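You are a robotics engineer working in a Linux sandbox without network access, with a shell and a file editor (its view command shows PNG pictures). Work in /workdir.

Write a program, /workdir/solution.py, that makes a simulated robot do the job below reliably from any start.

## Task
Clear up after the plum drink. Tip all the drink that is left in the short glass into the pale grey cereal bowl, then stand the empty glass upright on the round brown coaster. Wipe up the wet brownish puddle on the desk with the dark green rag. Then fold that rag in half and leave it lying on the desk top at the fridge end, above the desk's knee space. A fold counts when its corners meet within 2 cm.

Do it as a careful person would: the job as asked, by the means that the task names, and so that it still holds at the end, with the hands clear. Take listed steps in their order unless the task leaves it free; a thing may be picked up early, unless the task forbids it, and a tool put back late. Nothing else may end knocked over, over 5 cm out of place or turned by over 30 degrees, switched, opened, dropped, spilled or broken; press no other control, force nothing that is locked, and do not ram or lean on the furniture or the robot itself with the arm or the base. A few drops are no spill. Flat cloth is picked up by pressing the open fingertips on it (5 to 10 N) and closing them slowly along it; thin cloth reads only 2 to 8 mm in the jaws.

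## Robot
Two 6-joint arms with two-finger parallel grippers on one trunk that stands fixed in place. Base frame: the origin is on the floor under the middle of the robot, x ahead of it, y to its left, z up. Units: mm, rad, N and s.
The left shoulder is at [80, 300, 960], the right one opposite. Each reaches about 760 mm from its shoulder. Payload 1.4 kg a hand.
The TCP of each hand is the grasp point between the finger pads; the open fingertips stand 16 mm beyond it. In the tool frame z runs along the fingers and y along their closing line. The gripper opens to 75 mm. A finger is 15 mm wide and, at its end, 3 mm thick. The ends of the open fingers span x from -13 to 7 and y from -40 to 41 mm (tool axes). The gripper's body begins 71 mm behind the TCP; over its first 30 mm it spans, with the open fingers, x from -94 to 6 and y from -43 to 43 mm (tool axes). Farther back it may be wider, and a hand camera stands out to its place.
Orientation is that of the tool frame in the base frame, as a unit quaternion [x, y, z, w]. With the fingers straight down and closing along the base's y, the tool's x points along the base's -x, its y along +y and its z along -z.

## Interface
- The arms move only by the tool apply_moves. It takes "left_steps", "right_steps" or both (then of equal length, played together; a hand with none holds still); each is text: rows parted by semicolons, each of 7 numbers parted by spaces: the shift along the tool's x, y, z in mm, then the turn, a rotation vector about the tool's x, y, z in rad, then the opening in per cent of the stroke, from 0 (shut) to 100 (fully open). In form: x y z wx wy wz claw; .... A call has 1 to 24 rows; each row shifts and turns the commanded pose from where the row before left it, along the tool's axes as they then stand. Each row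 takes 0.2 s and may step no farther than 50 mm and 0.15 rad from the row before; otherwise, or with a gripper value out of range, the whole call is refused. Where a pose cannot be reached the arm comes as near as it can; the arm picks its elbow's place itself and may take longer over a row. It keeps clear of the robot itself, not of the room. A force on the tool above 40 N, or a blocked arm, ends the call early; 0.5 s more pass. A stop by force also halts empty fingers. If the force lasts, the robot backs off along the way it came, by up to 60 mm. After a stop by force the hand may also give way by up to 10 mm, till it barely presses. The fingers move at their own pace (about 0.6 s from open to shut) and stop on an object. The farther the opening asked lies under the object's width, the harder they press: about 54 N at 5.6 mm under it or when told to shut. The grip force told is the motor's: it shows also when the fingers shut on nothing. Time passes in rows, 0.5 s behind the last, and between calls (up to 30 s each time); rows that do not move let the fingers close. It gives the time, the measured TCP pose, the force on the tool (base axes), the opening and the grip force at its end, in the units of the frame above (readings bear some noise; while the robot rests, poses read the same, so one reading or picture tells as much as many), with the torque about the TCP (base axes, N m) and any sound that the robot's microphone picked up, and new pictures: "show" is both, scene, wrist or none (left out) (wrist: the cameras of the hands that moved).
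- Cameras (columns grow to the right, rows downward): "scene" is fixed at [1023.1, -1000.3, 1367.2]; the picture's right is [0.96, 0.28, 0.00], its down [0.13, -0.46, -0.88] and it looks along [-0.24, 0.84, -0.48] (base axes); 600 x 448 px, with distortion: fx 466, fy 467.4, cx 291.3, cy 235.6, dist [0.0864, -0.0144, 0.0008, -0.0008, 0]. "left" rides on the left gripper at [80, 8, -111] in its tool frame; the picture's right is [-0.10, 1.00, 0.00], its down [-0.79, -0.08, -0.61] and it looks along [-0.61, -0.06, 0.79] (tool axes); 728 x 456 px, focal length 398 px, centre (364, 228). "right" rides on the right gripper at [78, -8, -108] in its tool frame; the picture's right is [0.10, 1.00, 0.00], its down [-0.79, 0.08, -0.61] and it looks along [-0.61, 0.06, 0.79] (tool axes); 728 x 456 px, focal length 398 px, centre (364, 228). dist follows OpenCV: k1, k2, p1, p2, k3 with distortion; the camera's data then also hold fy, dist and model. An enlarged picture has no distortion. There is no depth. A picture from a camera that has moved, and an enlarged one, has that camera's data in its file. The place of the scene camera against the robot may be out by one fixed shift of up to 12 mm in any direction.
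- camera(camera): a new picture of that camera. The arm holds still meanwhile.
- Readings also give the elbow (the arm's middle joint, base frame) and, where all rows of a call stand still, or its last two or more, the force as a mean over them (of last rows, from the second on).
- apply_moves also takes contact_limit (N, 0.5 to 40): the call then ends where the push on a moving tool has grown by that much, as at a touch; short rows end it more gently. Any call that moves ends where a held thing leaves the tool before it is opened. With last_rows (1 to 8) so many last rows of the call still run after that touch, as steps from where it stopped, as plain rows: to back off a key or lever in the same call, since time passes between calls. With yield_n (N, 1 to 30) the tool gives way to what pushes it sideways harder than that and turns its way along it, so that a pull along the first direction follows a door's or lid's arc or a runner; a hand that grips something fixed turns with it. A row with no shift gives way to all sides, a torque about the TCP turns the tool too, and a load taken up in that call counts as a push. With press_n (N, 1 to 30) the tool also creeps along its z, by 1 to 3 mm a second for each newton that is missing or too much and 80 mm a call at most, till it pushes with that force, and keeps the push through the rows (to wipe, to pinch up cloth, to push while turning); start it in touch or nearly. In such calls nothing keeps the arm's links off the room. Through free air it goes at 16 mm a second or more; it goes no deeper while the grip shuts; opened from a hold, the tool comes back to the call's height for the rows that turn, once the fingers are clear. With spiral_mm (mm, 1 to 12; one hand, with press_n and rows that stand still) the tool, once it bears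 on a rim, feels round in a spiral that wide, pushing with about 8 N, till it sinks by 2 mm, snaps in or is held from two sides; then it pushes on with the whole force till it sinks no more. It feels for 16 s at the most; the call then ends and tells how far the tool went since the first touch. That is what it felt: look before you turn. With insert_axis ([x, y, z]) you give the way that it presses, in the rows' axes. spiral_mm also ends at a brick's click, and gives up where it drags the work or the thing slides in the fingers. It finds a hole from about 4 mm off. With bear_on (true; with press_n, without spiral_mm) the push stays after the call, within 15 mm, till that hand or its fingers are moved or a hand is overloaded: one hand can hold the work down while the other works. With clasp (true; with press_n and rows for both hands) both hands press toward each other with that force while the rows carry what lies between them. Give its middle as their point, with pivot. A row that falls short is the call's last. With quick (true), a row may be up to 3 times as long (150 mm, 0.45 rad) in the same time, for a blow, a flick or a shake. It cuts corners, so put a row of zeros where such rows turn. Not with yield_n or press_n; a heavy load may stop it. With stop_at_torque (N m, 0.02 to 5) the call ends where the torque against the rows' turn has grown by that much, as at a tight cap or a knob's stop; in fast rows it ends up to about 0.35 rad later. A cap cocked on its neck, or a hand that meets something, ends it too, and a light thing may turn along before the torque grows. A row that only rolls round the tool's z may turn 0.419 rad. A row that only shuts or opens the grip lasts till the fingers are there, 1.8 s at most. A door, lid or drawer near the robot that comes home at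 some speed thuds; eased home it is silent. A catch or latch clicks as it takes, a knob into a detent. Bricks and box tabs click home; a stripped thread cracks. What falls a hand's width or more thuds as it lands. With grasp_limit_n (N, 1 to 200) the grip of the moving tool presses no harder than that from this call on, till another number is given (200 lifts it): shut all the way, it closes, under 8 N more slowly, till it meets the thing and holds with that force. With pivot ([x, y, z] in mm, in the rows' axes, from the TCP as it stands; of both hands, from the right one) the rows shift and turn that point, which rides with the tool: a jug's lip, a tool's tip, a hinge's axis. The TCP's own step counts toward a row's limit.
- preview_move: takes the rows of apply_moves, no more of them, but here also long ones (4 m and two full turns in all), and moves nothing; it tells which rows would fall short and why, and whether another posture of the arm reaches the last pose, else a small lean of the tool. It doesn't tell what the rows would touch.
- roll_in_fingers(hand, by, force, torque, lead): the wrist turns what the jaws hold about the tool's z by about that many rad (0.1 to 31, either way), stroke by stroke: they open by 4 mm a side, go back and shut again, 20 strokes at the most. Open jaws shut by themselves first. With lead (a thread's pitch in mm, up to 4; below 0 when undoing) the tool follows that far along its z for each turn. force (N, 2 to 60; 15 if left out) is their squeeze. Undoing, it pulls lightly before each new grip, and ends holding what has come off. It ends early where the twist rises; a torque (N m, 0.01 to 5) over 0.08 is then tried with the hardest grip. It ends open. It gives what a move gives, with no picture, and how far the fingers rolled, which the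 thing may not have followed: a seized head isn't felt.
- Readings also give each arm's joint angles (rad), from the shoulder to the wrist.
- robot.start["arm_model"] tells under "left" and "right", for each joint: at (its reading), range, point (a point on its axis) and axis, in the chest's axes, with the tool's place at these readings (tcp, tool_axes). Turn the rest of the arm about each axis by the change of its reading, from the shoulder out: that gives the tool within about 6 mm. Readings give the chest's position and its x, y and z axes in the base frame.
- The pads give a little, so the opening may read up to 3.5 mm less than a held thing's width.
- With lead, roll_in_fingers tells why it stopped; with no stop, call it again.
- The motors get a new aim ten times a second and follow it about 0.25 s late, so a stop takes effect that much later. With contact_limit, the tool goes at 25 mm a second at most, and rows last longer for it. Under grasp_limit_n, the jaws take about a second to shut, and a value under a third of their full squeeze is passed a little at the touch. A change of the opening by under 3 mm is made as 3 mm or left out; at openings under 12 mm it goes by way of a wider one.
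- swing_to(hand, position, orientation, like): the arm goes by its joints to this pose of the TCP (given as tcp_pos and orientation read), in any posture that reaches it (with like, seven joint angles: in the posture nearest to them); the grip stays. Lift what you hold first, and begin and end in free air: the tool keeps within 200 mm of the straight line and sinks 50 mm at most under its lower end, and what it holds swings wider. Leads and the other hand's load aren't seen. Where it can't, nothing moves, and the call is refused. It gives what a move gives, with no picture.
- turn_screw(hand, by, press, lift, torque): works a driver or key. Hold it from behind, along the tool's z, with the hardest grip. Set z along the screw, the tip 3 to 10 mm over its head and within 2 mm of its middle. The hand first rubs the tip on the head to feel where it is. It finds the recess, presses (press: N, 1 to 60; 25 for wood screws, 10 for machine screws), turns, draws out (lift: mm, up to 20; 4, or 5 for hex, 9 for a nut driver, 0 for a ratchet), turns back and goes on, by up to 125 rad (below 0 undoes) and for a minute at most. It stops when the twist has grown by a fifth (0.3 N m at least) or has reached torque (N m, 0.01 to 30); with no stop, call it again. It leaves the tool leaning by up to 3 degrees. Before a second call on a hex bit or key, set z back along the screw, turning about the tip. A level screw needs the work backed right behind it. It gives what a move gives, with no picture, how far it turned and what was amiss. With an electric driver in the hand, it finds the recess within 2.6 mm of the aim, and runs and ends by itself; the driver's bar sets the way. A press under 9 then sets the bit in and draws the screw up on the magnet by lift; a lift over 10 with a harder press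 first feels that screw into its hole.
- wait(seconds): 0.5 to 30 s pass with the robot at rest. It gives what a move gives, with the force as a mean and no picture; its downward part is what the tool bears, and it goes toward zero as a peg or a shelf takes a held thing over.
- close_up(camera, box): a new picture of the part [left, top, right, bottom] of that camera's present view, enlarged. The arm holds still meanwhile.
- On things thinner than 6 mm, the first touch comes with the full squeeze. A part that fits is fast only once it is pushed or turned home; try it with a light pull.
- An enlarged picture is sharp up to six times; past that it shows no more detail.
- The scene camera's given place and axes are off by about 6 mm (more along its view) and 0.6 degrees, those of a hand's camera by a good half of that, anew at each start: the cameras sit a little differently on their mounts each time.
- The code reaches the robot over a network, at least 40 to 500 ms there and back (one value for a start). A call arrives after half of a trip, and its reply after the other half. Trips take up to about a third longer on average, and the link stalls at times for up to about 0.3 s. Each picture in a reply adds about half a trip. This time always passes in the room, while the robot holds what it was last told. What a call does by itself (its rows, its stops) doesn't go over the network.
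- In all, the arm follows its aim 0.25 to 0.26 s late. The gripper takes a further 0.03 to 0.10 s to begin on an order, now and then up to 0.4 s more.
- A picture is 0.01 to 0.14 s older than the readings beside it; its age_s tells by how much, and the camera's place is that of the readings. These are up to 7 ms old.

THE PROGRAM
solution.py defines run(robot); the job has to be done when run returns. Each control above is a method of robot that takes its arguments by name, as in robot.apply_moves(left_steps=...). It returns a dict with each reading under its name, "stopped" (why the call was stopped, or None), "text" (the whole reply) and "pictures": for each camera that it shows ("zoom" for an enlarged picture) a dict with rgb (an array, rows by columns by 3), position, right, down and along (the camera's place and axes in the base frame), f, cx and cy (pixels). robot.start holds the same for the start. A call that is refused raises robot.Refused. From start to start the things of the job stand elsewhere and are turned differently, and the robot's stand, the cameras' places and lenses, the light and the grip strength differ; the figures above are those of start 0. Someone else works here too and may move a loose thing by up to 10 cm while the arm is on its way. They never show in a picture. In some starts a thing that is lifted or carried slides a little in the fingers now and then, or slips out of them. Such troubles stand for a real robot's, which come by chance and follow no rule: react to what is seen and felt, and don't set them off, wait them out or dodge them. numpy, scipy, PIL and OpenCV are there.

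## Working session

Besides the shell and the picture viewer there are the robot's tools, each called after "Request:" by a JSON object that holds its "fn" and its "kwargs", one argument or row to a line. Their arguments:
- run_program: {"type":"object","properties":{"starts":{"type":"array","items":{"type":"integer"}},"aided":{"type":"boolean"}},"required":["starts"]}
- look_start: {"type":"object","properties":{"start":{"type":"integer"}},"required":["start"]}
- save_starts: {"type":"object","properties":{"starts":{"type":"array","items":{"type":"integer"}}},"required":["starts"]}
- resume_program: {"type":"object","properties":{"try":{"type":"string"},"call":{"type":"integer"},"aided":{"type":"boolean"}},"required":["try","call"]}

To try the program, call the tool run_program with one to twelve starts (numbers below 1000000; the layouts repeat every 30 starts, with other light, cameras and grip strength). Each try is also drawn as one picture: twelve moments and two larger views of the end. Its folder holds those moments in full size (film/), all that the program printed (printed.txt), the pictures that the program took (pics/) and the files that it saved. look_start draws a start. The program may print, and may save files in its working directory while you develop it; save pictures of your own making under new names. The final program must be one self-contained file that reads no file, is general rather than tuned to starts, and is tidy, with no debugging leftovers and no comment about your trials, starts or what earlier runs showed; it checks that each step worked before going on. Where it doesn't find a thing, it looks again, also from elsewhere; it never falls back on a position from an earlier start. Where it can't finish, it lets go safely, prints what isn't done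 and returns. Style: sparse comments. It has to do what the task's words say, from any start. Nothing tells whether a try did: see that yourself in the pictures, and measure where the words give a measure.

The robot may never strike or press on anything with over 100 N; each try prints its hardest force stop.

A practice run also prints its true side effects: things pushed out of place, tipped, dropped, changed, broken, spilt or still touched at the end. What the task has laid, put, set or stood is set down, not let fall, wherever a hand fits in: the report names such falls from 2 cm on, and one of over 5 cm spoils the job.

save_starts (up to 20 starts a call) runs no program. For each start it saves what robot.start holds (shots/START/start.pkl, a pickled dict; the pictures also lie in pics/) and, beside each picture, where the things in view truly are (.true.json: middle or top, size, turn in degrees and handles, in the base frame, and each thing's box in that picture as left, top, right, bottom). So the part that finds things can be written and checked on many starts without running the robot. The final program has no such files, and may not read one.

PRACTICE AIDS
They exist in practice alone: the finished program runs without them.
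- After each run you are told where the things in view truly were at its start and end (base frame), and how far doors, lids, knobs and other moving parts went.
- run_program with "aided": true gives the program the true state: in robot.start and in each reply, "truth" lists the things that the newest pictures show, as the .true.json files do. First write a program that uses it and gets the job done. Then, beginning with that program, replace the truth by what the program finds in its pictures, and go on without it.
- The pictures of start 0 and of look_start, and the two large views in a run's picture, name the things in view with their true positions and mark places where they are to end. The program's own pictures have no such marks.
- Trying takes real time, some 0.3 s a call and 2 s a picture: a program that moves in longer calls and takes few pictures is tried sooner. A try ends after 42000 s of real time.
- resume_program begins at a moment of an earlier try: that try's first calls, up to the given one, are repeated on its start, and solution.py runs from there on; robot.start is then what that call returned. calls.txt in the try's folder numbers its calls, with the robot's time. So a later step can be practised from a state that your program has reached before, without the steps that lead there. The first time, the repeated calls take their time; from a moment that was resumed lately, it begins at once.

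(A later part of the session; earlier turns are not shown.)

View /workdir/v/a.png

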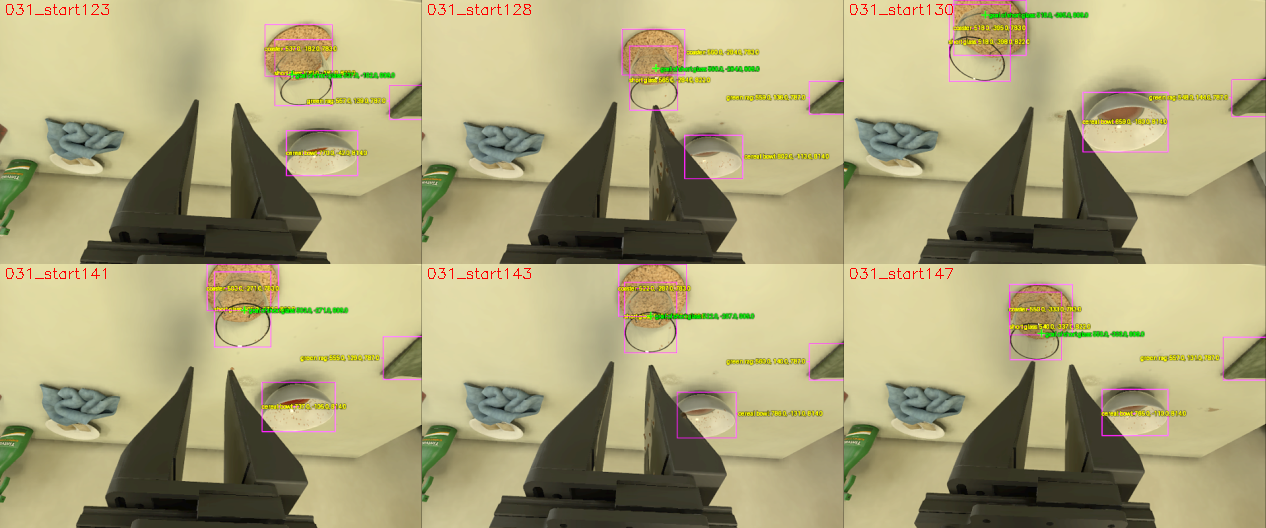

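View /workdir/runs/031_start147/film.png

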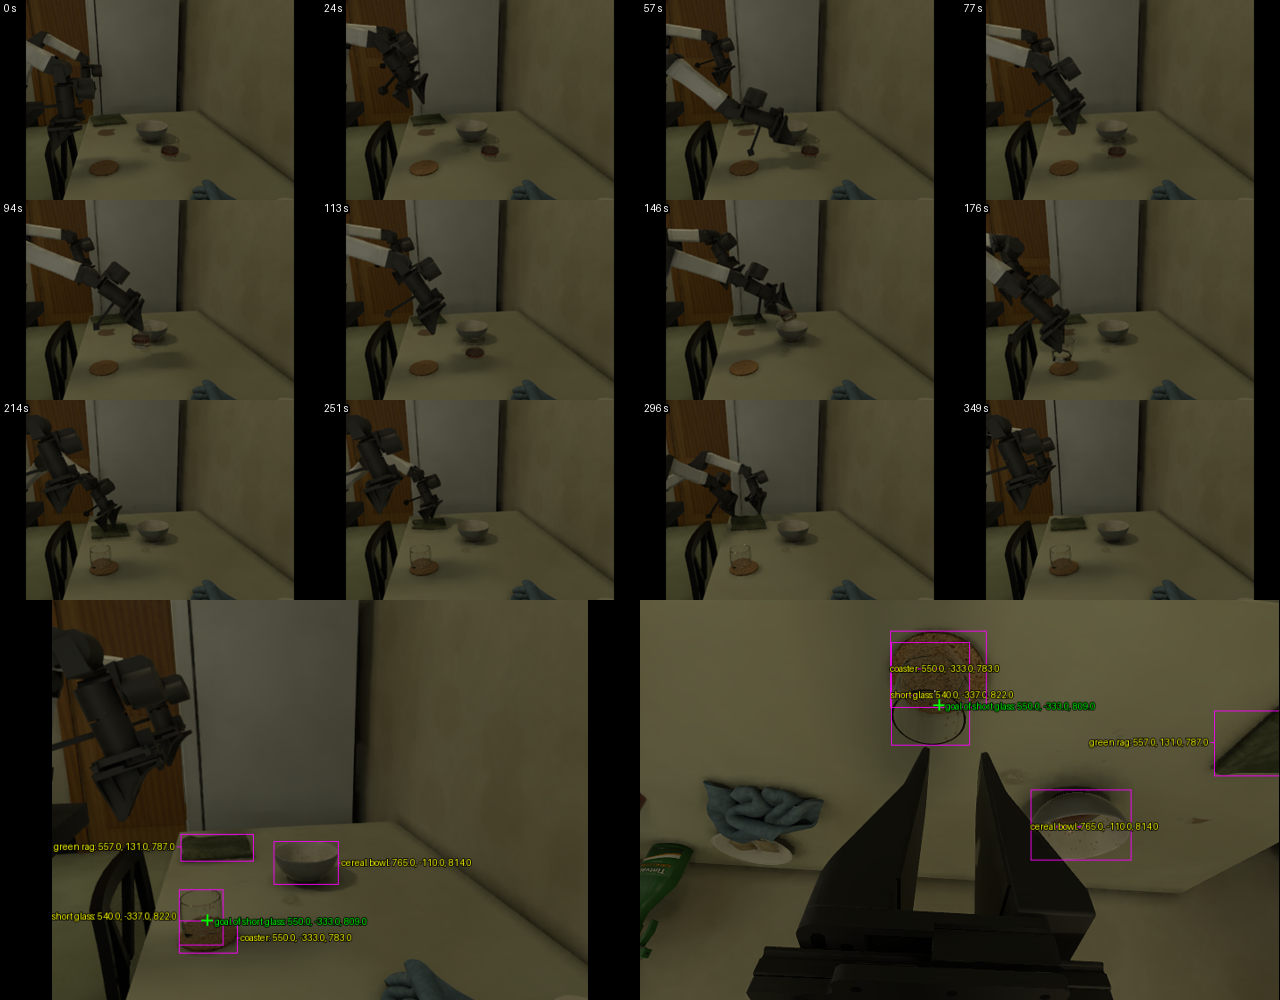

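```bash
cd /workdir; awk '{printf "%s:%s%s ", $1,int($2),substr($4,1,1)}' runs/031_start147/calls.txt; echo; ls runs/031_start147/pics | grep png | tr '\n' ' '; ls runs/031_start*/film | tr '\n' ' '; uptime
```

```text
1:1a 2:3a 3:4c 4:4c 5:7a 6:8c 7:8c 8:11a 9:12c 10:12c 11:15a 12:16c 13:16c 14:19a 15:20c 16:20c 17:23a 18:24c 19:24c 20:28a 21:28c 22:28c 23:50a 24:54a 25:54c 26:57a 27:59a 28:60a 29:60c 30:61a 31:64a 32:66a 33:70a 34:71a 35:74a 36:77a 37:77c 38:80a 39:81a 40:82a 41:84a 42:85a 43:85c 44:88a 45:89a 46:90a 47:94a 48:95a 49:96a 50:96c 51:99a 52:102a 53:103a 54:103c 55:106a 56:107a 57:110a 58:113a 59:113c 60:116a 61:117a 62:118a 63:119c 64:120a 65:121a 66:122a 67:125a 68:127a 69:130a 70:132a 71:133a 72:133c 73:137a 74:137c 75:143a 76:144a 77:146a 78:147a 79:147c 80:148c 81:154a 82:155a 83:161a 84:161c 85:166a 86:169a 87:169c 88:172a 89:172c 90:173c 91:175a 92:176a 93:177c 94:179a 95:181a 96:184a 97:188a 98:190a 99:191c 100:191c 101:193a 102:195a 103:195c 104:198a 105:199c 106:200a 107:202a 108:208a 109:214a 110:217a 111:219a 112:221a 113:225a 114:225c 115:228a 116:228c 117:232a 118:232c 119:234a 120:235a 121:238a 122:239a 123:242a 124:245a 125:246c 126:249a 127:249c 128:251a 129:253a 130:254a 131:256a 132:258a 133:262a 134:262c 135:266a 136:266c 137:271a 138:274a 139:275a 140:276a 141:276c 142:277c 143:279a 144:280a 145:281a 146:283a 147:285a 148:286a 149:289a 150:290a 151:291a 152:293a 153:294a 154:294c 155:295c 156:303a 157:305a 158:312a 159:314a 160:315a 161:317a 162:318a 163:318c 164:319c 165:321a 166:322a 167:324a 168:325a 169:327a 170:332a 171:335a 172:335c 173:337a 174:338c 175:340a 176:340c 177:344a 178:344c 179:348a 
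000_left.png 000_right.png 000_scene.png 003_right.png 004_left.png 007_right.png 008_left.png 010_right.png 011_left.png 014_right.png 015_left.png 017_right.png 018_left.png 021_right.png 022_left.png 024_right.png 025_left.png 030_right.png 035_right.png 046_right.png 053_right.png 062_right.png 067_right.png 074_right.png 078_right.png 089_right.png 092_left.png 098_right.png 099_left.png 104_right.png 108_left.png 110_right.png 111_left.png 115_right.png 122_right.png 123_right.png 126_left.png 129_left.png 139_left.png 142_left.png 144_left.png 152_left.png 154_left.png 162_left.png 165_left.png 170_right.png 171_left.png 184_right.png 185_left.png 195_right.png 196_left.png 205_left.png 207_left.png 209_left.png 211_left.png runs/031_start123/film: 00_0s.png 01_20s.png 02_50s.png 03_70s.png 04_86s.png 05_105s.png 06_117s.png 07_146s.png 08_165s.png 09_197s.png 10_226s.png 11_256s.png  runs/031_start128/film: 00_0s.png 01_20s.png 02_52s.png 03_73s.png 04_87s.png 05_112s.png 06_128s.png 07_158s.png 08_177s.png 09_212s.png 10_236s.png 11_263s.png  runs/031_start130/film: 00_0s.png 01_18s.png 02_55s.png 03_72s.png 04_91s.png 05_109s.png 06_122s.png 07_146s.png 08_175s.png 09_209s.png 10_248s.png 11_279s.png  runs/031_start141/film: 00_0s.png 01_20s.png 02_50s.png 03_67s.png 04_93s.png 05_107s.png 06_126s.png 07_143s.png 08_173s.png 09_207s.png 10_232s.png 11_262s.png  runs/031_start143/film: 00_0s.png 01_23s.png 02_55s.png 03_73s.png 04_87s.png 05_108s.png 06_121s.png 07_147s.png 08_166s.png 09_199s.png 10_226s.png 11_263s.png  runs/031_start147/film: 00_0s.png 01_24s.png 02_57s.png 03_77s.png 04_94s.png 05_113s.png 06_146s.png 07_176s.png 08_214s.png 09_251s.png 10_296s.png 11_349s.png  06:15:30 up 22:34,  0 users,  load average: 0.06, 0.04, 0.00
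```

```bash
cd /workdir; ls; cmp core.py solution.py && echo same; wc -l solution.py; ls src; cat build.sh
```

```text
__pycache__
build.sh
cal
core.py
core_028.py
core_f.py
core_pre_tidy.py
counter
crop.py
dev.py
devrun.py
exp.py
kin.py
ld.py
mont.py
nf.sh
pics
pourx.py
replay.py
runs
shots
show.py
sol_031.py
sol_dev.py
sol_whole.py
solution.py
src
src_v1
src_v2
start0
sv
t1.py
t10.py
t11.py
t12.py
t13.py
t14.py
t15.py
t16.py
t17.py
t18.py
t18b.py
t19.py
t2.py
t20.py
t21.py
t22.py
t23.py
t24.py
t25.py
t26.py
t3.py
t30.py
t31.py
t32.py
t33.py
t34.py
t35.py
t36.py
t37.py
t38.py
t39.py
t4.py
t40.py
t41.py
t42.py
t43.py
t44.py
t45.py
t46.py
t47.py
t5.py
t50.py
t51.py
t52.py
t53.py
t54.py
t55.py
t56.py
t57.py
t58.py
t59.py
t6.py
t60.py
t61.py
t62.py
t63.py
t64.py
t65.py
t66.py
t67.py
t68.py
t69.py
t7.py
t70.py
t71.py
t72.py
t8.py
t9.py
tab.py
v
vis.py
same
1248 solution.py
a_base.py
b_arm.py
c_view.py
d_calib.py
e_rag.py
f_job.py
g_glass.py
h_cloth.py
#!/bin/sh
cd /workdir; python3 - <<'P'
import glob
open('core.py','w').write('\n\n\n'.join(open(f).read().strip('\n') for f in sorted(glob.glob('src/*.py')))+'\n')
P
```

```bash
cd /workdir; grep -n "class Glass" solution.py; grep -n "def tipped" -A75 solution.py
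```

```text
776:class Glass:
869:    def tipped(self, bowl, back, tilt, side):
870-        """The hand's pose with the glass tilted toward a side and its lip so far back from the bowl's middle."""
871-        heading = bearing(bowl - self.arm.shoulder)
872-        tip = rot(np.radians(tilt) * np.cross(UP, level(side)))
873-        swing = rot(UP * np.radians(heading - bearing((tip @ self.facing(0))[:, 2])))
874-        R = swing @ tip @ self.facing(0)
875-        lip = bowl + 5 * swing @ level(side) - (back + np.interp(tilt, (0, 35, 55), (70, 45, 0))) * level(heading)
876-        below = HEIGHTS["glass"] - self.mouth @ self.axis
877-        hanging = below * np.cos(np.radians(tilt)) + 36 * np.sin(np.radians(tilt))
878-        height = HEIGHTS["bowl"] + max(74, hanging + 42 - 0.25 * tilt, 16 - (HOUSING @ R[2]).min())
879-        return at(lip - R @ self.mouth - min(1, tilt / 50) * RADII["glass"] * swing @ tip @ level(side), height), R
880-
881-    def way_to_pour(self, bowl):
882-        """How far back to pour, and the tilts with their sides. Tipped well ahead, the drink clears the finger."""
883-        for back in (0, 10, 20, 30, 40):
884-            way = []
885-            for tilt in (55, 63, 71, 80, 90, 100, 105, 110, 114):
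886-                side = next((side for side in range(65, 93, 3)
887-                             if self.arm.reaches([self.tipped(bowl, back, tilt, side)], elbow=0.6)), None)
888-                if side is None:
889-                    break
890-                way.append((tilt, side))
891-            if len(way) > 6:
892-                return back, way
893-        raise Unfinished("the bowl stands out of reach")
894-
895-    def watch(self, kind, distance):
896-        """The place of the bowl or coaster, which holds unless it was moved, and where the left camera sees it."""
897-        desk, known = self.desk, self.desk.places[kind]
898-        seen = desk.locate(desk.left, kind, distance, 0.75 * distance)
899-        if length(seen - known) < 20:
900-            desk.places[kind] = known
901-        return desk.places[kind], seen
902-
903-    def still_there(self, kind, seen):
904-        again = find_place(self.desk.left.look(), kind, seen, least=0.3)
905-        return again is not None and length(again - seen) < 15
906-
907-    def pour(self):
908-        """Tip the glass out over the bowl, unless a last check shows something amiss."""
909-        arm = self.arm
910-        bowl, seen = self.watch("bowl", 380)
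911-        back, way = self.way_to_pour(bowl)
912-        side = way[0][1]
913-        approach = [self.tipped(bowl, back, tilt, side) for tilt in (0, 20, 35)]
914-        move({arm: approach}, step=15, turn=0.07, rest=2)
915-        settle({arm: approach[-1]}, within=4)
916-        self.check_seat()
917-        if not (length(arm.pose[0] - approach[-1][0]) < 18 and self.secure() and self.still_there("bowl", seen)):
918-            return self.withdraw(bowl, back, (35, 20, 0), side)
919-        # A brisk, even turn keeps the drink from running down the glass's side.
920-        way = np.array([(35, side)] + way)
921-        axes = [self.tipped(bowl, back, *stop)[1] for stop in way]
922-        turned = np.cumsum([0] + [length(rotvec(a.T @ b)) for a, b in zip(axes, axes[1:])])
923-        rows = np.linspace(0, turned[-1], int(turned[-1] / 0.135) + 2)[1:]
924-        stops = zip(*(np.interp(rows, turned, angles) for angles in way.T))
925-        move({arm: [self.tipped(bowl, back, *stop) for stop in stops]}, step=40, turn=0.149, rest=15)
926-        self.withdraw(bowl, back, (90, 65, 40, 20, 0), max(side, 77))
927-        view = self.check_seat()
928-        self.full = find_drink(view, self.foot(), self.foot()[2] - DESK) is not None
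929-
930-    def withdraw(self, bowl, back, tilts, side):
931-        poses = [self.arm.target] + [self.tipped(bowl, back + 15, tilt, side) for tilt in tilts]
932-        move({self.arm: [(p + 35 * UP, R) for p, R in poses]}, step=14, turn=0.14, rest=3)
933-
934-    def set_down(self, spot, floor):
935-        arm = self.arm
936-        settle({arm: self.over(spot, floor + 34)}, within=2, tries=2)
937-        settle({arm: self.over(spot, floor + 19)}, within=2, tries=1)
938-        self.check_seat()
939-        height = floor - 2
940-        for _ in range(3):
941-            move({arm: [self.over(spot, height)]}, step=5, rest=2)
942-            gap = self.foot()[2] - DESK - floor
943-            if gap < 3:
944-                break
```

```bash
cd /workdir; sed -n 1,420p solution.py
```

```text
"""Pour the drink into the bowl, stand the glass on the coaster, wipe the puddle and fold the rag."""
from contextlib import suppress

import cv2
import numpy as np
from scipy.optimize import least_squares
from scipy.spatial.transform import Rotation

# Lengths are in mm. The arms are calibrated so that the desk top lies at DESK.
DESK = 780.0
HEIGHTS = {"glass": 72.0, "bowl": 68.8, "coaster": 4.7, "drink": 24.0}
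RADII = {"glass": 32.9, "bowl": 74.0, "coaster": 50.2}
UP = np.array([0.0, 0.0, 1.0])
LAYER = 6.5
STROKE = 75.0
STRAIGHT_ELBOW = 0.24

# points of the hand, in the tool's frame
FINGERTIPS = np.array([[5.0, -40.4, 16.0], [5.0, 40.4, 16.0]])
FINGER = np.array([(6, 0, 17), (6, 4, 17), (-13, 0, 17), (6, 25, -56), (-30, 25, -56), (-55, 0, -60)])
CAMERA, CAMERA_SLANT = np.array([80.0, 0.0, -110.0]), 37.7
TIP = np.array([6.0, 0.0, 16.0])


class Unfinished(Exception):
    """A step cannot be done."""


class Interrupted(Exception):
    """A move was cut short, or the held thing is gone."""


def rot(v):
    return Rotation.from_rotvec(v).as_matrix()


def rotvec(R):
    return Rotation.from_matrix(R).as_rotvec()


def orthonormal(M):
    u, _, vt = np.linalg.svd(M)
    return u @ vt


def length(v):
    return np.linalg.norm(v, axis=-1)


def unit(v):
    return v / (length(v)[..., None] + 1e-12)


def level(degrees):
    return np.array([np.cos(np.radians(degrees)), np.sin(np.radians(degrees)), 0.0])


def bearing(v):
    return np.degrees(np.arctan2(v[1], v[0]))


def at(point, height):
    return np.array([point[0], point[1], DESK + height])


def aim(heading, pitch, roll=0.0):
    """Tool axes for fingers that point along heading and pitch below the level, in degrees."""
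    z = level(heading) * np.cos(np.radians(pitch)) - UP * np.sin(np.radians(pitch))
    y = level(heading + 90)
    return np.c_[np.cross(y, z), y, z] @ rot(UP * np.radians(roll))


def circle(radius, n):
    t = np.arange(n) * 2 * np.pi / n
    return radius * np.c_[np.cos(t), np.sin(t), np.zeros(n)]


class Arm:
    """One arm. Its poses are true ones: the readings corrected by the calibration in self.errors."""

    # joint offsets, base shift, camera shift and camera turn
    SPREAD = np.r_[np.radians([0.4, 0.3, 0.4, 3, 3, 3]), 10, 10, 10, 3.5, 3.5, 6, np.radians([0.35] * 3)]

    def __init__(self, robot, side):
        self.robot, self.side = robot, side
        start = robot.start
        model = start["arm_model"][side]
        chest, origin = np.array(start["chest axes"]).T, np.array(start["chest position"])
        self.joints = [i for i, axis in enumerate(model["axis"]) if any(axis)]
        self.zero = np.array(model["at"])[self.joints]
        self.limits = np.array(model["range"])[self.joints].T
        self.limits[0, 2] = STRAIGHT_ELBOW
        self.points = np.array(model["point"])[self.joints] @ chest.T + origin
        self.axes = unit(np.array(model["axis"])[self.joints] @ chest.T)
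        self.tcp = chest @ model["tcp"] + origin
        self.tool = orthonormal(chest @ np.array(model["tool_axes"]).T)
        self.shoulder = at(self.points[0], 0)
        self.errors = np.zeros(15)
        self.read(start)
        self.sent = self.raw
        self.relax()
        self.claw = min(self.opening, STROKE)

    def relax(self):
        """Drop the trim: the shift and turn that are added to each command to make up for friction and load."""
        self.trim = np.zeros(3), np.eye(3)

    def read(self, reply):
        def value(name):
            return np.array(reply[f"{self.side}_{name}"], float)
        self.raw = value("tcp_pos"), Rotation.from_quat(value("orientation")).as_matrix()
        self.q = value("joint angles")[self.joints]
        self.opening, self.force = float(value("opening")), value("contact_force")

    def forward(self, q):
        R, t, points, axes = np.eye(3), np.zeros(3), [], []
        for point, axis, turn in zip(self.points, self.axes, rot(self.axes * (q - self.zero)[:, None])):
            points.append(R @ point + t)
            axes.append(R @ axis)
            t, R = t + R @ (point - turn @ point), R @ turn
        return R @ self.tcp + t, R @ self.tool, np.array(points), np.array(axes)

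    def solve(self, p, R, q=None, margin=0.03):
        """Joint readings for a true pose, and how far they fall short of it."""
        q = (self.q if q is None else q).copy()
        for _ in range(40):
            here, turned, points, axes = self.forward(q + self.errors[:6])
            miss = np.r_[p - self.errors[6:9] - here, 200 * rotvec(R @ turned.T)]
            J = np.vstack([np.cross(axes, here - points).T, 200 * axes.T])
            step = np.linalg.solve(J.T @ J + 30 * np.eye(6), J.T @ miss)
            last, q = q, np.clip(q + step / max(1, np.abs(step).max() / 0.4),
                                 self.limits[0] + margin, self.limits[1] - margin)
            if np.abs(q - last).max() < 1e-4:
                break
        return q, length(miss)

    def reaches(self, poses, elbow=0.42):
        q = self.q
        for p, R, *_ in poses:
            q, short = self.solve(p, R, q)
            if short > 2 or q[2] < elbow:
                return False
        return True

    def correction(self, q, errors=None):
        """The turn and shift that take a pose as read to the true one."""
        errors = self.errors if errors is None else errors
        read, true = self.forward(q), self.forward(q + errors[:6])
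        turn = true[1] @ read[1].T
        return turn, true[0] + errors[6:9] - turn @ read[0]

    def true(self, raw):
        turn, shift = self.correction(self.q)
        return turn @ raw[0] + shift, turn @ raw[1]

    @property
    def pose(self):
        return self.true(self.raw)

    @property
    def target(self):
        p, R = self.true(self.sent)
        return p - self.trim[0], self.trim[1].T @ R

    def commands(self, poses):
        """The commands (p, R, opening) for true poses (p, R) or (p, R, opening), after the last one sent."""
        commands, q = [(*self.sent, self.claw)], self.q
        for p, R, *opening in poses:
            p, R = p + self.trim[0], self.trim[1] @ R
            q = self.solve(p, R, q)[0]
            turn, shift = self.correction(q)
            commands.append((turn.T @ (p - shift), turn.T @ R, opening[0] if opening else commands[-1][2]))
        return commands

    def vantage(self, spot, nearest, height, below=12, facing=None):
        """The nearest pose in reach from which the camera sees the spot, so many degrees below its middle."""
        straight = bearing(spot - self.shoulder)
        for distance in range(nearest, nearest + 400, 20):
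            heading = straight if facing is None else np.interp(distance - nearest, (0, 160), (facing, straight))
            R = aim(heading, min(np.degrees(np.arctan2(height, distance)) + CAMERA_SLANT - below, 88))
            p = at(spot - distance * level(heading), height) - R @ CAMERA
            if self.reaches([(p, R), (p + 25 * unit(at(p, 0) - self.shoulder), R)]):
                break
        return p, R

    def look(self):
        return View(self.robot.camera(camera=self.side)["pictures"][self.side], self)


def as_text(rows):
    rows = [(*row, np.clip(100 * claw / STROKE, 0, 100)) for row, _, _, claw in rows]
    return ";".join(" ".join(f"{x:.4f}" for x in row) for row in rows)


def play(paths, step, turn, rest):
    """Take one or both arms along their paths, in step with each other. Gives the reason for a stop, or None."""
    legs = max(map(len, paths.values()))
    commands = {arm: arm.commands(path) for arm, path in paths.items()}
    commands = {arm: way + way[-1:] * (legs + 1 - len(way)) for arm, way in commands.items()}
    rows = {arm: [] for arm in paths}
    for k in range(legs):
        moves = {arm: (way[k + 1][0] - way[k][0], rotvec(way[k][1].T @ way[k + 1][1])) for arm, way in commands.items()}
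        n = int(max(max(length(shift) / step, length(spin) / turn) for shift, spin in moves.values())) + 1
        for arm, (shift, spin) in moves.items():
            (p, R, claw), last = commands[arm][k], commands[arm][k + 1][2]
            for claw in np.linspace(claw, last, n + 1)[1:]:
                row, p, R = np.r_[R.T @ shift, spin] / n, p + shift / n, R @ rot(spin / n)
                rows[arm].append((row, p, R, claw))
    for arm, way in commands.items():
        rows[arm] += [(np.zeros(6), *way[-1])] * rest
    for first in range(0, len(rows[arm]), 24):
        parts = {arm: rows[arm][first:first + 24] for arm in paths}
        reply = arm.robot.apply_moves(**{f"{arm.side}_steps": as_text(part) for arm, part in parts.items()})
        stopped = reply["stopped"] or next((key for key in reply if "out of reach" in key), None)
        for arm, part in parts.items():
            arm.read(reply)
            arm.sent, arm.claw = arm.raw if stopped else part[-1][1:3], part[-1][3]
        if stopped:
            return stopped
    return None


def move(paths, step=30.0, turn=0.12, rest=0):
    """Play the paths. Where a pose was out of reach, go on to their ends."""
    for paths in (paths, {arm: path[-1:] for arm, path in paths.items()}):
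        stopped = play(paths, step, turn, rest)
        if not stopped:
            break
        if "left the tool" in stopped or "force" in stopped:
            raise Interrupted(stopped)


def settle(goals, within=1.5, tries=3):
    """Trim the commands till the hands are at their goals."""
    for _ in range(tries):
        off = [arm for arm, (p, R, *_) in goals.items()
               if length(p - arm.pose[0]) > within or length(rotvec(R @ arm.pose[1].T)) > 0.012 * within]
        if not off:
            break
        for arm in off:
            (p, R, *_), (here, axes) = goals[arm], arm.pose
            aimed, turned = arm.true(arm.sent)
            arm.trim = np.clip(aimed - here, -45, 45), rot(np.clip(rotvec(turned @ axes.T), -0.15, 0.15))
        move({arm: [goals[arm]] for arm in off}, step=10, rest=1)


class View:
    """A hand camera's picture, with colours relative to those of the desk top."""

    def __init__(self, picture, arm):
        self.arm, self.q, self.raw, self.opening = arm, arm.q, arm.raw, arm.opening
        self.told = (np.array(picture["position"], float),
                     orthonormal(np.c_[picture["right"], picture["down"], picture["along"]]))
        self.f, self.centre = picture["f"], np.array([picture["cx"], picture["cy"]]) - 0.5
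        self.rgb = np.asarray(picture["rgb"])
        self.place()
        self.survey()

    def place(self, errors=None):
        errors = self.arm.errors if errors is None else errors
        turn, shift = self.arm.correction(self.q, errors)
        axes = turn @ self.told[1]
        self.origin, self.axes = turn @ self.told[0] + shift + axes @ errors[9:12], axes @ rot(errors[12:])
        self.tool = turn @ self.raw[0] + shift, turn @ self.raw[1]

    def survey(self):
        height, width = self.rgb.shape[:2]
        hand = np.zeros((height, width), np.uint8)
        for sign in (-1, 1):
            finger = (FINGER + (0, self.opening / 2, 0)) * (1, sign, 1)
            cv2.fillConvexPoly(hand, cv2.convexHull(self.tool_px(finger).astype(np.int32)), 1)
        hand[int(self.tool_px(np.array([(6, 0, -56.0)]))[0, 1]) - 12:] = 1
        hand = cv2.dilate(hand, np.ones((5, 5) if self.arm.errors.any() else (31, 31)))
        hand[:3] = hand[:, :3] = hand[:, -3:] = 1
        self.free = 1 - hand.astype(np.float32)
        self.near = (np.abs(self.ground()[..., :2] - (730, -80)) < (350, 520)).all(axis=-1) & (hand == 0)
        rgb = cv2.GaussianBlur(self.rgb.astype(np.float32), (0, 0), 0.7) + 1
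        colours = rgb[self.near] if self.near.any() else rgb.reshape(-1, 3)
        low, high = np.percentile(colours[:, 1], [70, 97])
        relative = rgb / np.median(colours[(colours[:, 1] >= low) & (colours[:, 1] <= high)], axis=0)
        self.light = relative[..., 1].copy()
        smooth = cv2.GaussianBlur(relative, (0, 0), 0.8)
        red, green, blue = smooth.transpose(2, 0, 1)
        self.red, self.blue = 2 * (red - green) / (red + green), 2 * (blue - green) / (blue + green)

    def px(self, points):
        v = (points - self.origin) @ self.axes
        return self.f * v[..., :2] / np.maximum(v[..., 2:], 1) + self.centre

    def tool_px(self, points):
        return self.px(self.tool[0] + points @ self.tool[1].T)

    def ray(self, pixels):
        v = (pixels - self.centre) / self.f
        return np.concatenate([v, np.ones_like(v[..., :1])], axis=-1) @ self.axes.T

    def on(self, pixels, z):
        ray = self.ray(pixels)
        return self.origin + ray * (z - self.origin[2]) / np.minimum(ray[..., 2:], -1e-3)

    def ground(self):
        """The point of the desk's plane behind each pixel."""
        return self.on(np.indices(self.rgb.shape[:2]).transpose(1, 2, 0)[..., ::-1], DESK)

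    def blobs(self, mask, least=40):
        n, labels, stats, _ = cv2.connectedComponentsWithStats((mask & self.near).astype(np.uint8))
        return [labels == k for k in range(1, n) if stats[k, cv2.CC_STAT_AREA] >= least]

    def outline(self, blob, height=0.0):
        """A blob's outline on a level plane, and which of its points are real edges and not cut-offs."""
        pixels = contour(blob)
        clear = cv2.erode(self.near.astype(np.uint8), np.ones((5, 5)))
        return self.on(pixels, DESK + height), clear[pixels[:, 1], pixels[:, 0]] > 0

    def lines(self):
        grey = cv2.GaussianBlur(self.light, (0, 0), 0.7)
        grey = np.clip(210 * grey, 0, 255).astype(np.uint8)
        found = cv2.createLineSegmentDetector(0, 0.8, 0.6, 1.0).detect(grey)[0]
        ends = np.zeros((0, 2, 2)) if found is None else found.reshape(-1, 2, 2)
        ends = ends[length(ends[:, 0] - ends[:, 1]) > 70]
        return ends[sample(self.free, ends.mean(axis=1, keepdims=True))[:, 0] > 0.5] if len(ends) else ends


def sample(image, pixels):
    return cv2.remap(image, pixels.astype(np.float32), None, cv2.INTER_LINEAR)


def contour(blob):
    return max(cv2.findContours(blob.astype(np.uint8), cv2.RETR_EXTERNAL, cv2.CHAIN_APPROX_NONE)[0], key=len)[:, 0]


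def area_and_middle(outline):
    m = cv2.moments(outline[:, :2].astype(np.float32))
    return m["m00"], np.array([m["m10"], m["m01"]]) / max(m["m00"], 1e-6)


def ring_score(view, kind, centres, gap):
    """How well a level ring at each of these centres fits the rim of the glass, bowl or coaster."""
    ring = circle(RADII[kind], 48)
    pixels = view.px(centres[:, None] + ring)
    tangent = unit(np.roll(pixels, -1, axis=1) - np.roll(pixels, 1, axis=1))
    out = gap * np.dstack([-tangent[..., 1], tangent[..., 0]])

    def step(image):
        return sample(image, pixels - out) - sample(image, pixels + out)
    if kind == "glass":
        sides = np.minimum(sample(view.light, pixels - 1.6 * out), sample(view.light, pixels + 1.6 * out))
        fit = np.tanh((sides - sample(view.light, pixels)) / 0.12)
    elif kind == "bowl":
        far = unit(centres - view.origin)[:, :2] @ ring[:, :2].T > -10
        inside, outside = sample(view.blue, pixels - 1.5 * out), sample(view.blue, pixels + 2 * out)
        pale = (np.maximum(inside, outside * ~far) > 0.025) & (sample(view.red, pixels - 2 * out) > -0.02)
        fit = pale * np.tanh(step(view.red) / 0.06 + np.where(far, step(view.blue) / 0.1, step(view.light) / 0.2))
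    else:
        fit = np.tanh(step(view.red) / 0.2) * (sample(view.blue, pixels - 2 * out) < -0.08)
    seen = sample(view.free, pixels) > 0.99
    return (fit * seen).sum(axis=1) / np.maximum(seen.sum(axis=1), 0.7 * len(ring))


def grid(*spans):
    return np.stack(np.meshgrid(*[np.arange(-half, half + step / 2, step) for half, step in spans]), -1).reshape(-1, 3)


def fit_ring(view, kind, guesses):
    """The best centre for a rim among or near these guesses, and its score."""
    parts = np.array_split(guesses, len(guesses) // 1000 + 1)
    scores = np.concatenate([ring_score(view, kind, part, 2.2) for part in parts])
    centre = guesses[scores.argmax()]
    for size, gap in ((1.5, 2.0), (0.6, 1.6), (0.25, 1.4)):
        along = unit(centre - view.origin)
        across = unit(np.cross(along, UP))
        moves = size * grid((4, 1), (4, 1), (16, 4)) @ np.array([across, np.cross(along, across), along])
        scores = ring_score(view, kind, centre + moves, gap)
        centre = centre + moves[scores.argmax()]
    return centre, scores.max()


def find_rim(view, kind, near=None, least=0.5):
    """The centre of the rim of the glass, bowl or coaster, or None. It looks ever farther from where it is expected."""
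    close, wide = {"glass": (grid((32, 2), (26, 2), (8, 8)), grid((130, 2.5), (130, 2), (0, 1))),
                   "coaster": (grid((45, 3), (45, 3), (0, 1)), grid((130, 4), (130, 4), (0, 1))),
                   "bowl": (grid((30, 3), (30, 3), (0, 1)), grid((140, 5), (140, 5), (0, 1)))}[kind]
    if kind == "bowl":
        searches = [([(700, -120)], grid((180, 5), (280, 5), (0, 1)))]
    else:
        searches = [([outline.mean(axis=0) for outline, _ in brown_patches(view)[kind]], close)]
    if near is not None:
        searches = [([near], close), ([near], wide), *searches]

    def merit(fit):
        return fit[1] if fit[0] is None or near is None else fit[1] * (1 - length(at(fit[0], 0) - at(near, 0)) / 600)
    best = None, least
    for seeds, moves in searches:
        if seeds and best[1] < 0.6:
            found = fit_ring(view, kind, np.vstack([at(seed, HEIGHTS[kind]) + moves for seed in seeds]))
            best = max(best, found, key=merit)
    return best[0]


def find_place(view, kind, near=None, least=0.5):
    """Where on the desk the glass, bowl, coaster or puddle is, or None."""
    if kind == "puddle":
        return find_puddle(view)
    centre = find_rim(view, kind, near, least)
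    if centre is not None and kind != "glass":
        centre = view.on(view.px(centre), DESK + HEIGHTS[kind])
    return None if centre is None else at(centre, 0)


def find_seat(view, mouth, axis, across=4):
    """The middle of the held glass's rim and its axis in the tool's frame, near those expected, or None."""
    dark = cv2.GaussianBlur(view.light, (0, 0), 4) / view.light - 1
    ahead, side = np.cross([0, 1, 0], axis), np.array([0.0, 1.0, 0.0])
    ring, tilt = circle(RADII["glass"], 40), 0.0
    ring = ring[np.abs(ring[:, 1]) < 0.93 * RADII["glass"]] @ np.array([ahead, side, axis])
    for blur, spans, tilts in ((1.6, ((16, 2), (across, 1), (28, 0.8)), np.arange(-15, 16, 3)),
                               (0.7, ((3, 0.5), (1, 0.5), (1.5, 0.3)), np.arange(-3, 4))):
        image = np.tanh(cv2.GaussianBlur(dark, (0, 0), blur) * blur / 0.03)
        moves, tilts = mouth + grid(*spans) @ np.array([ahead, side, axis]), tilt + tilts
        rings = [ring @ rot(side * np.radians(tilt)).T for tilt in tilts]
```

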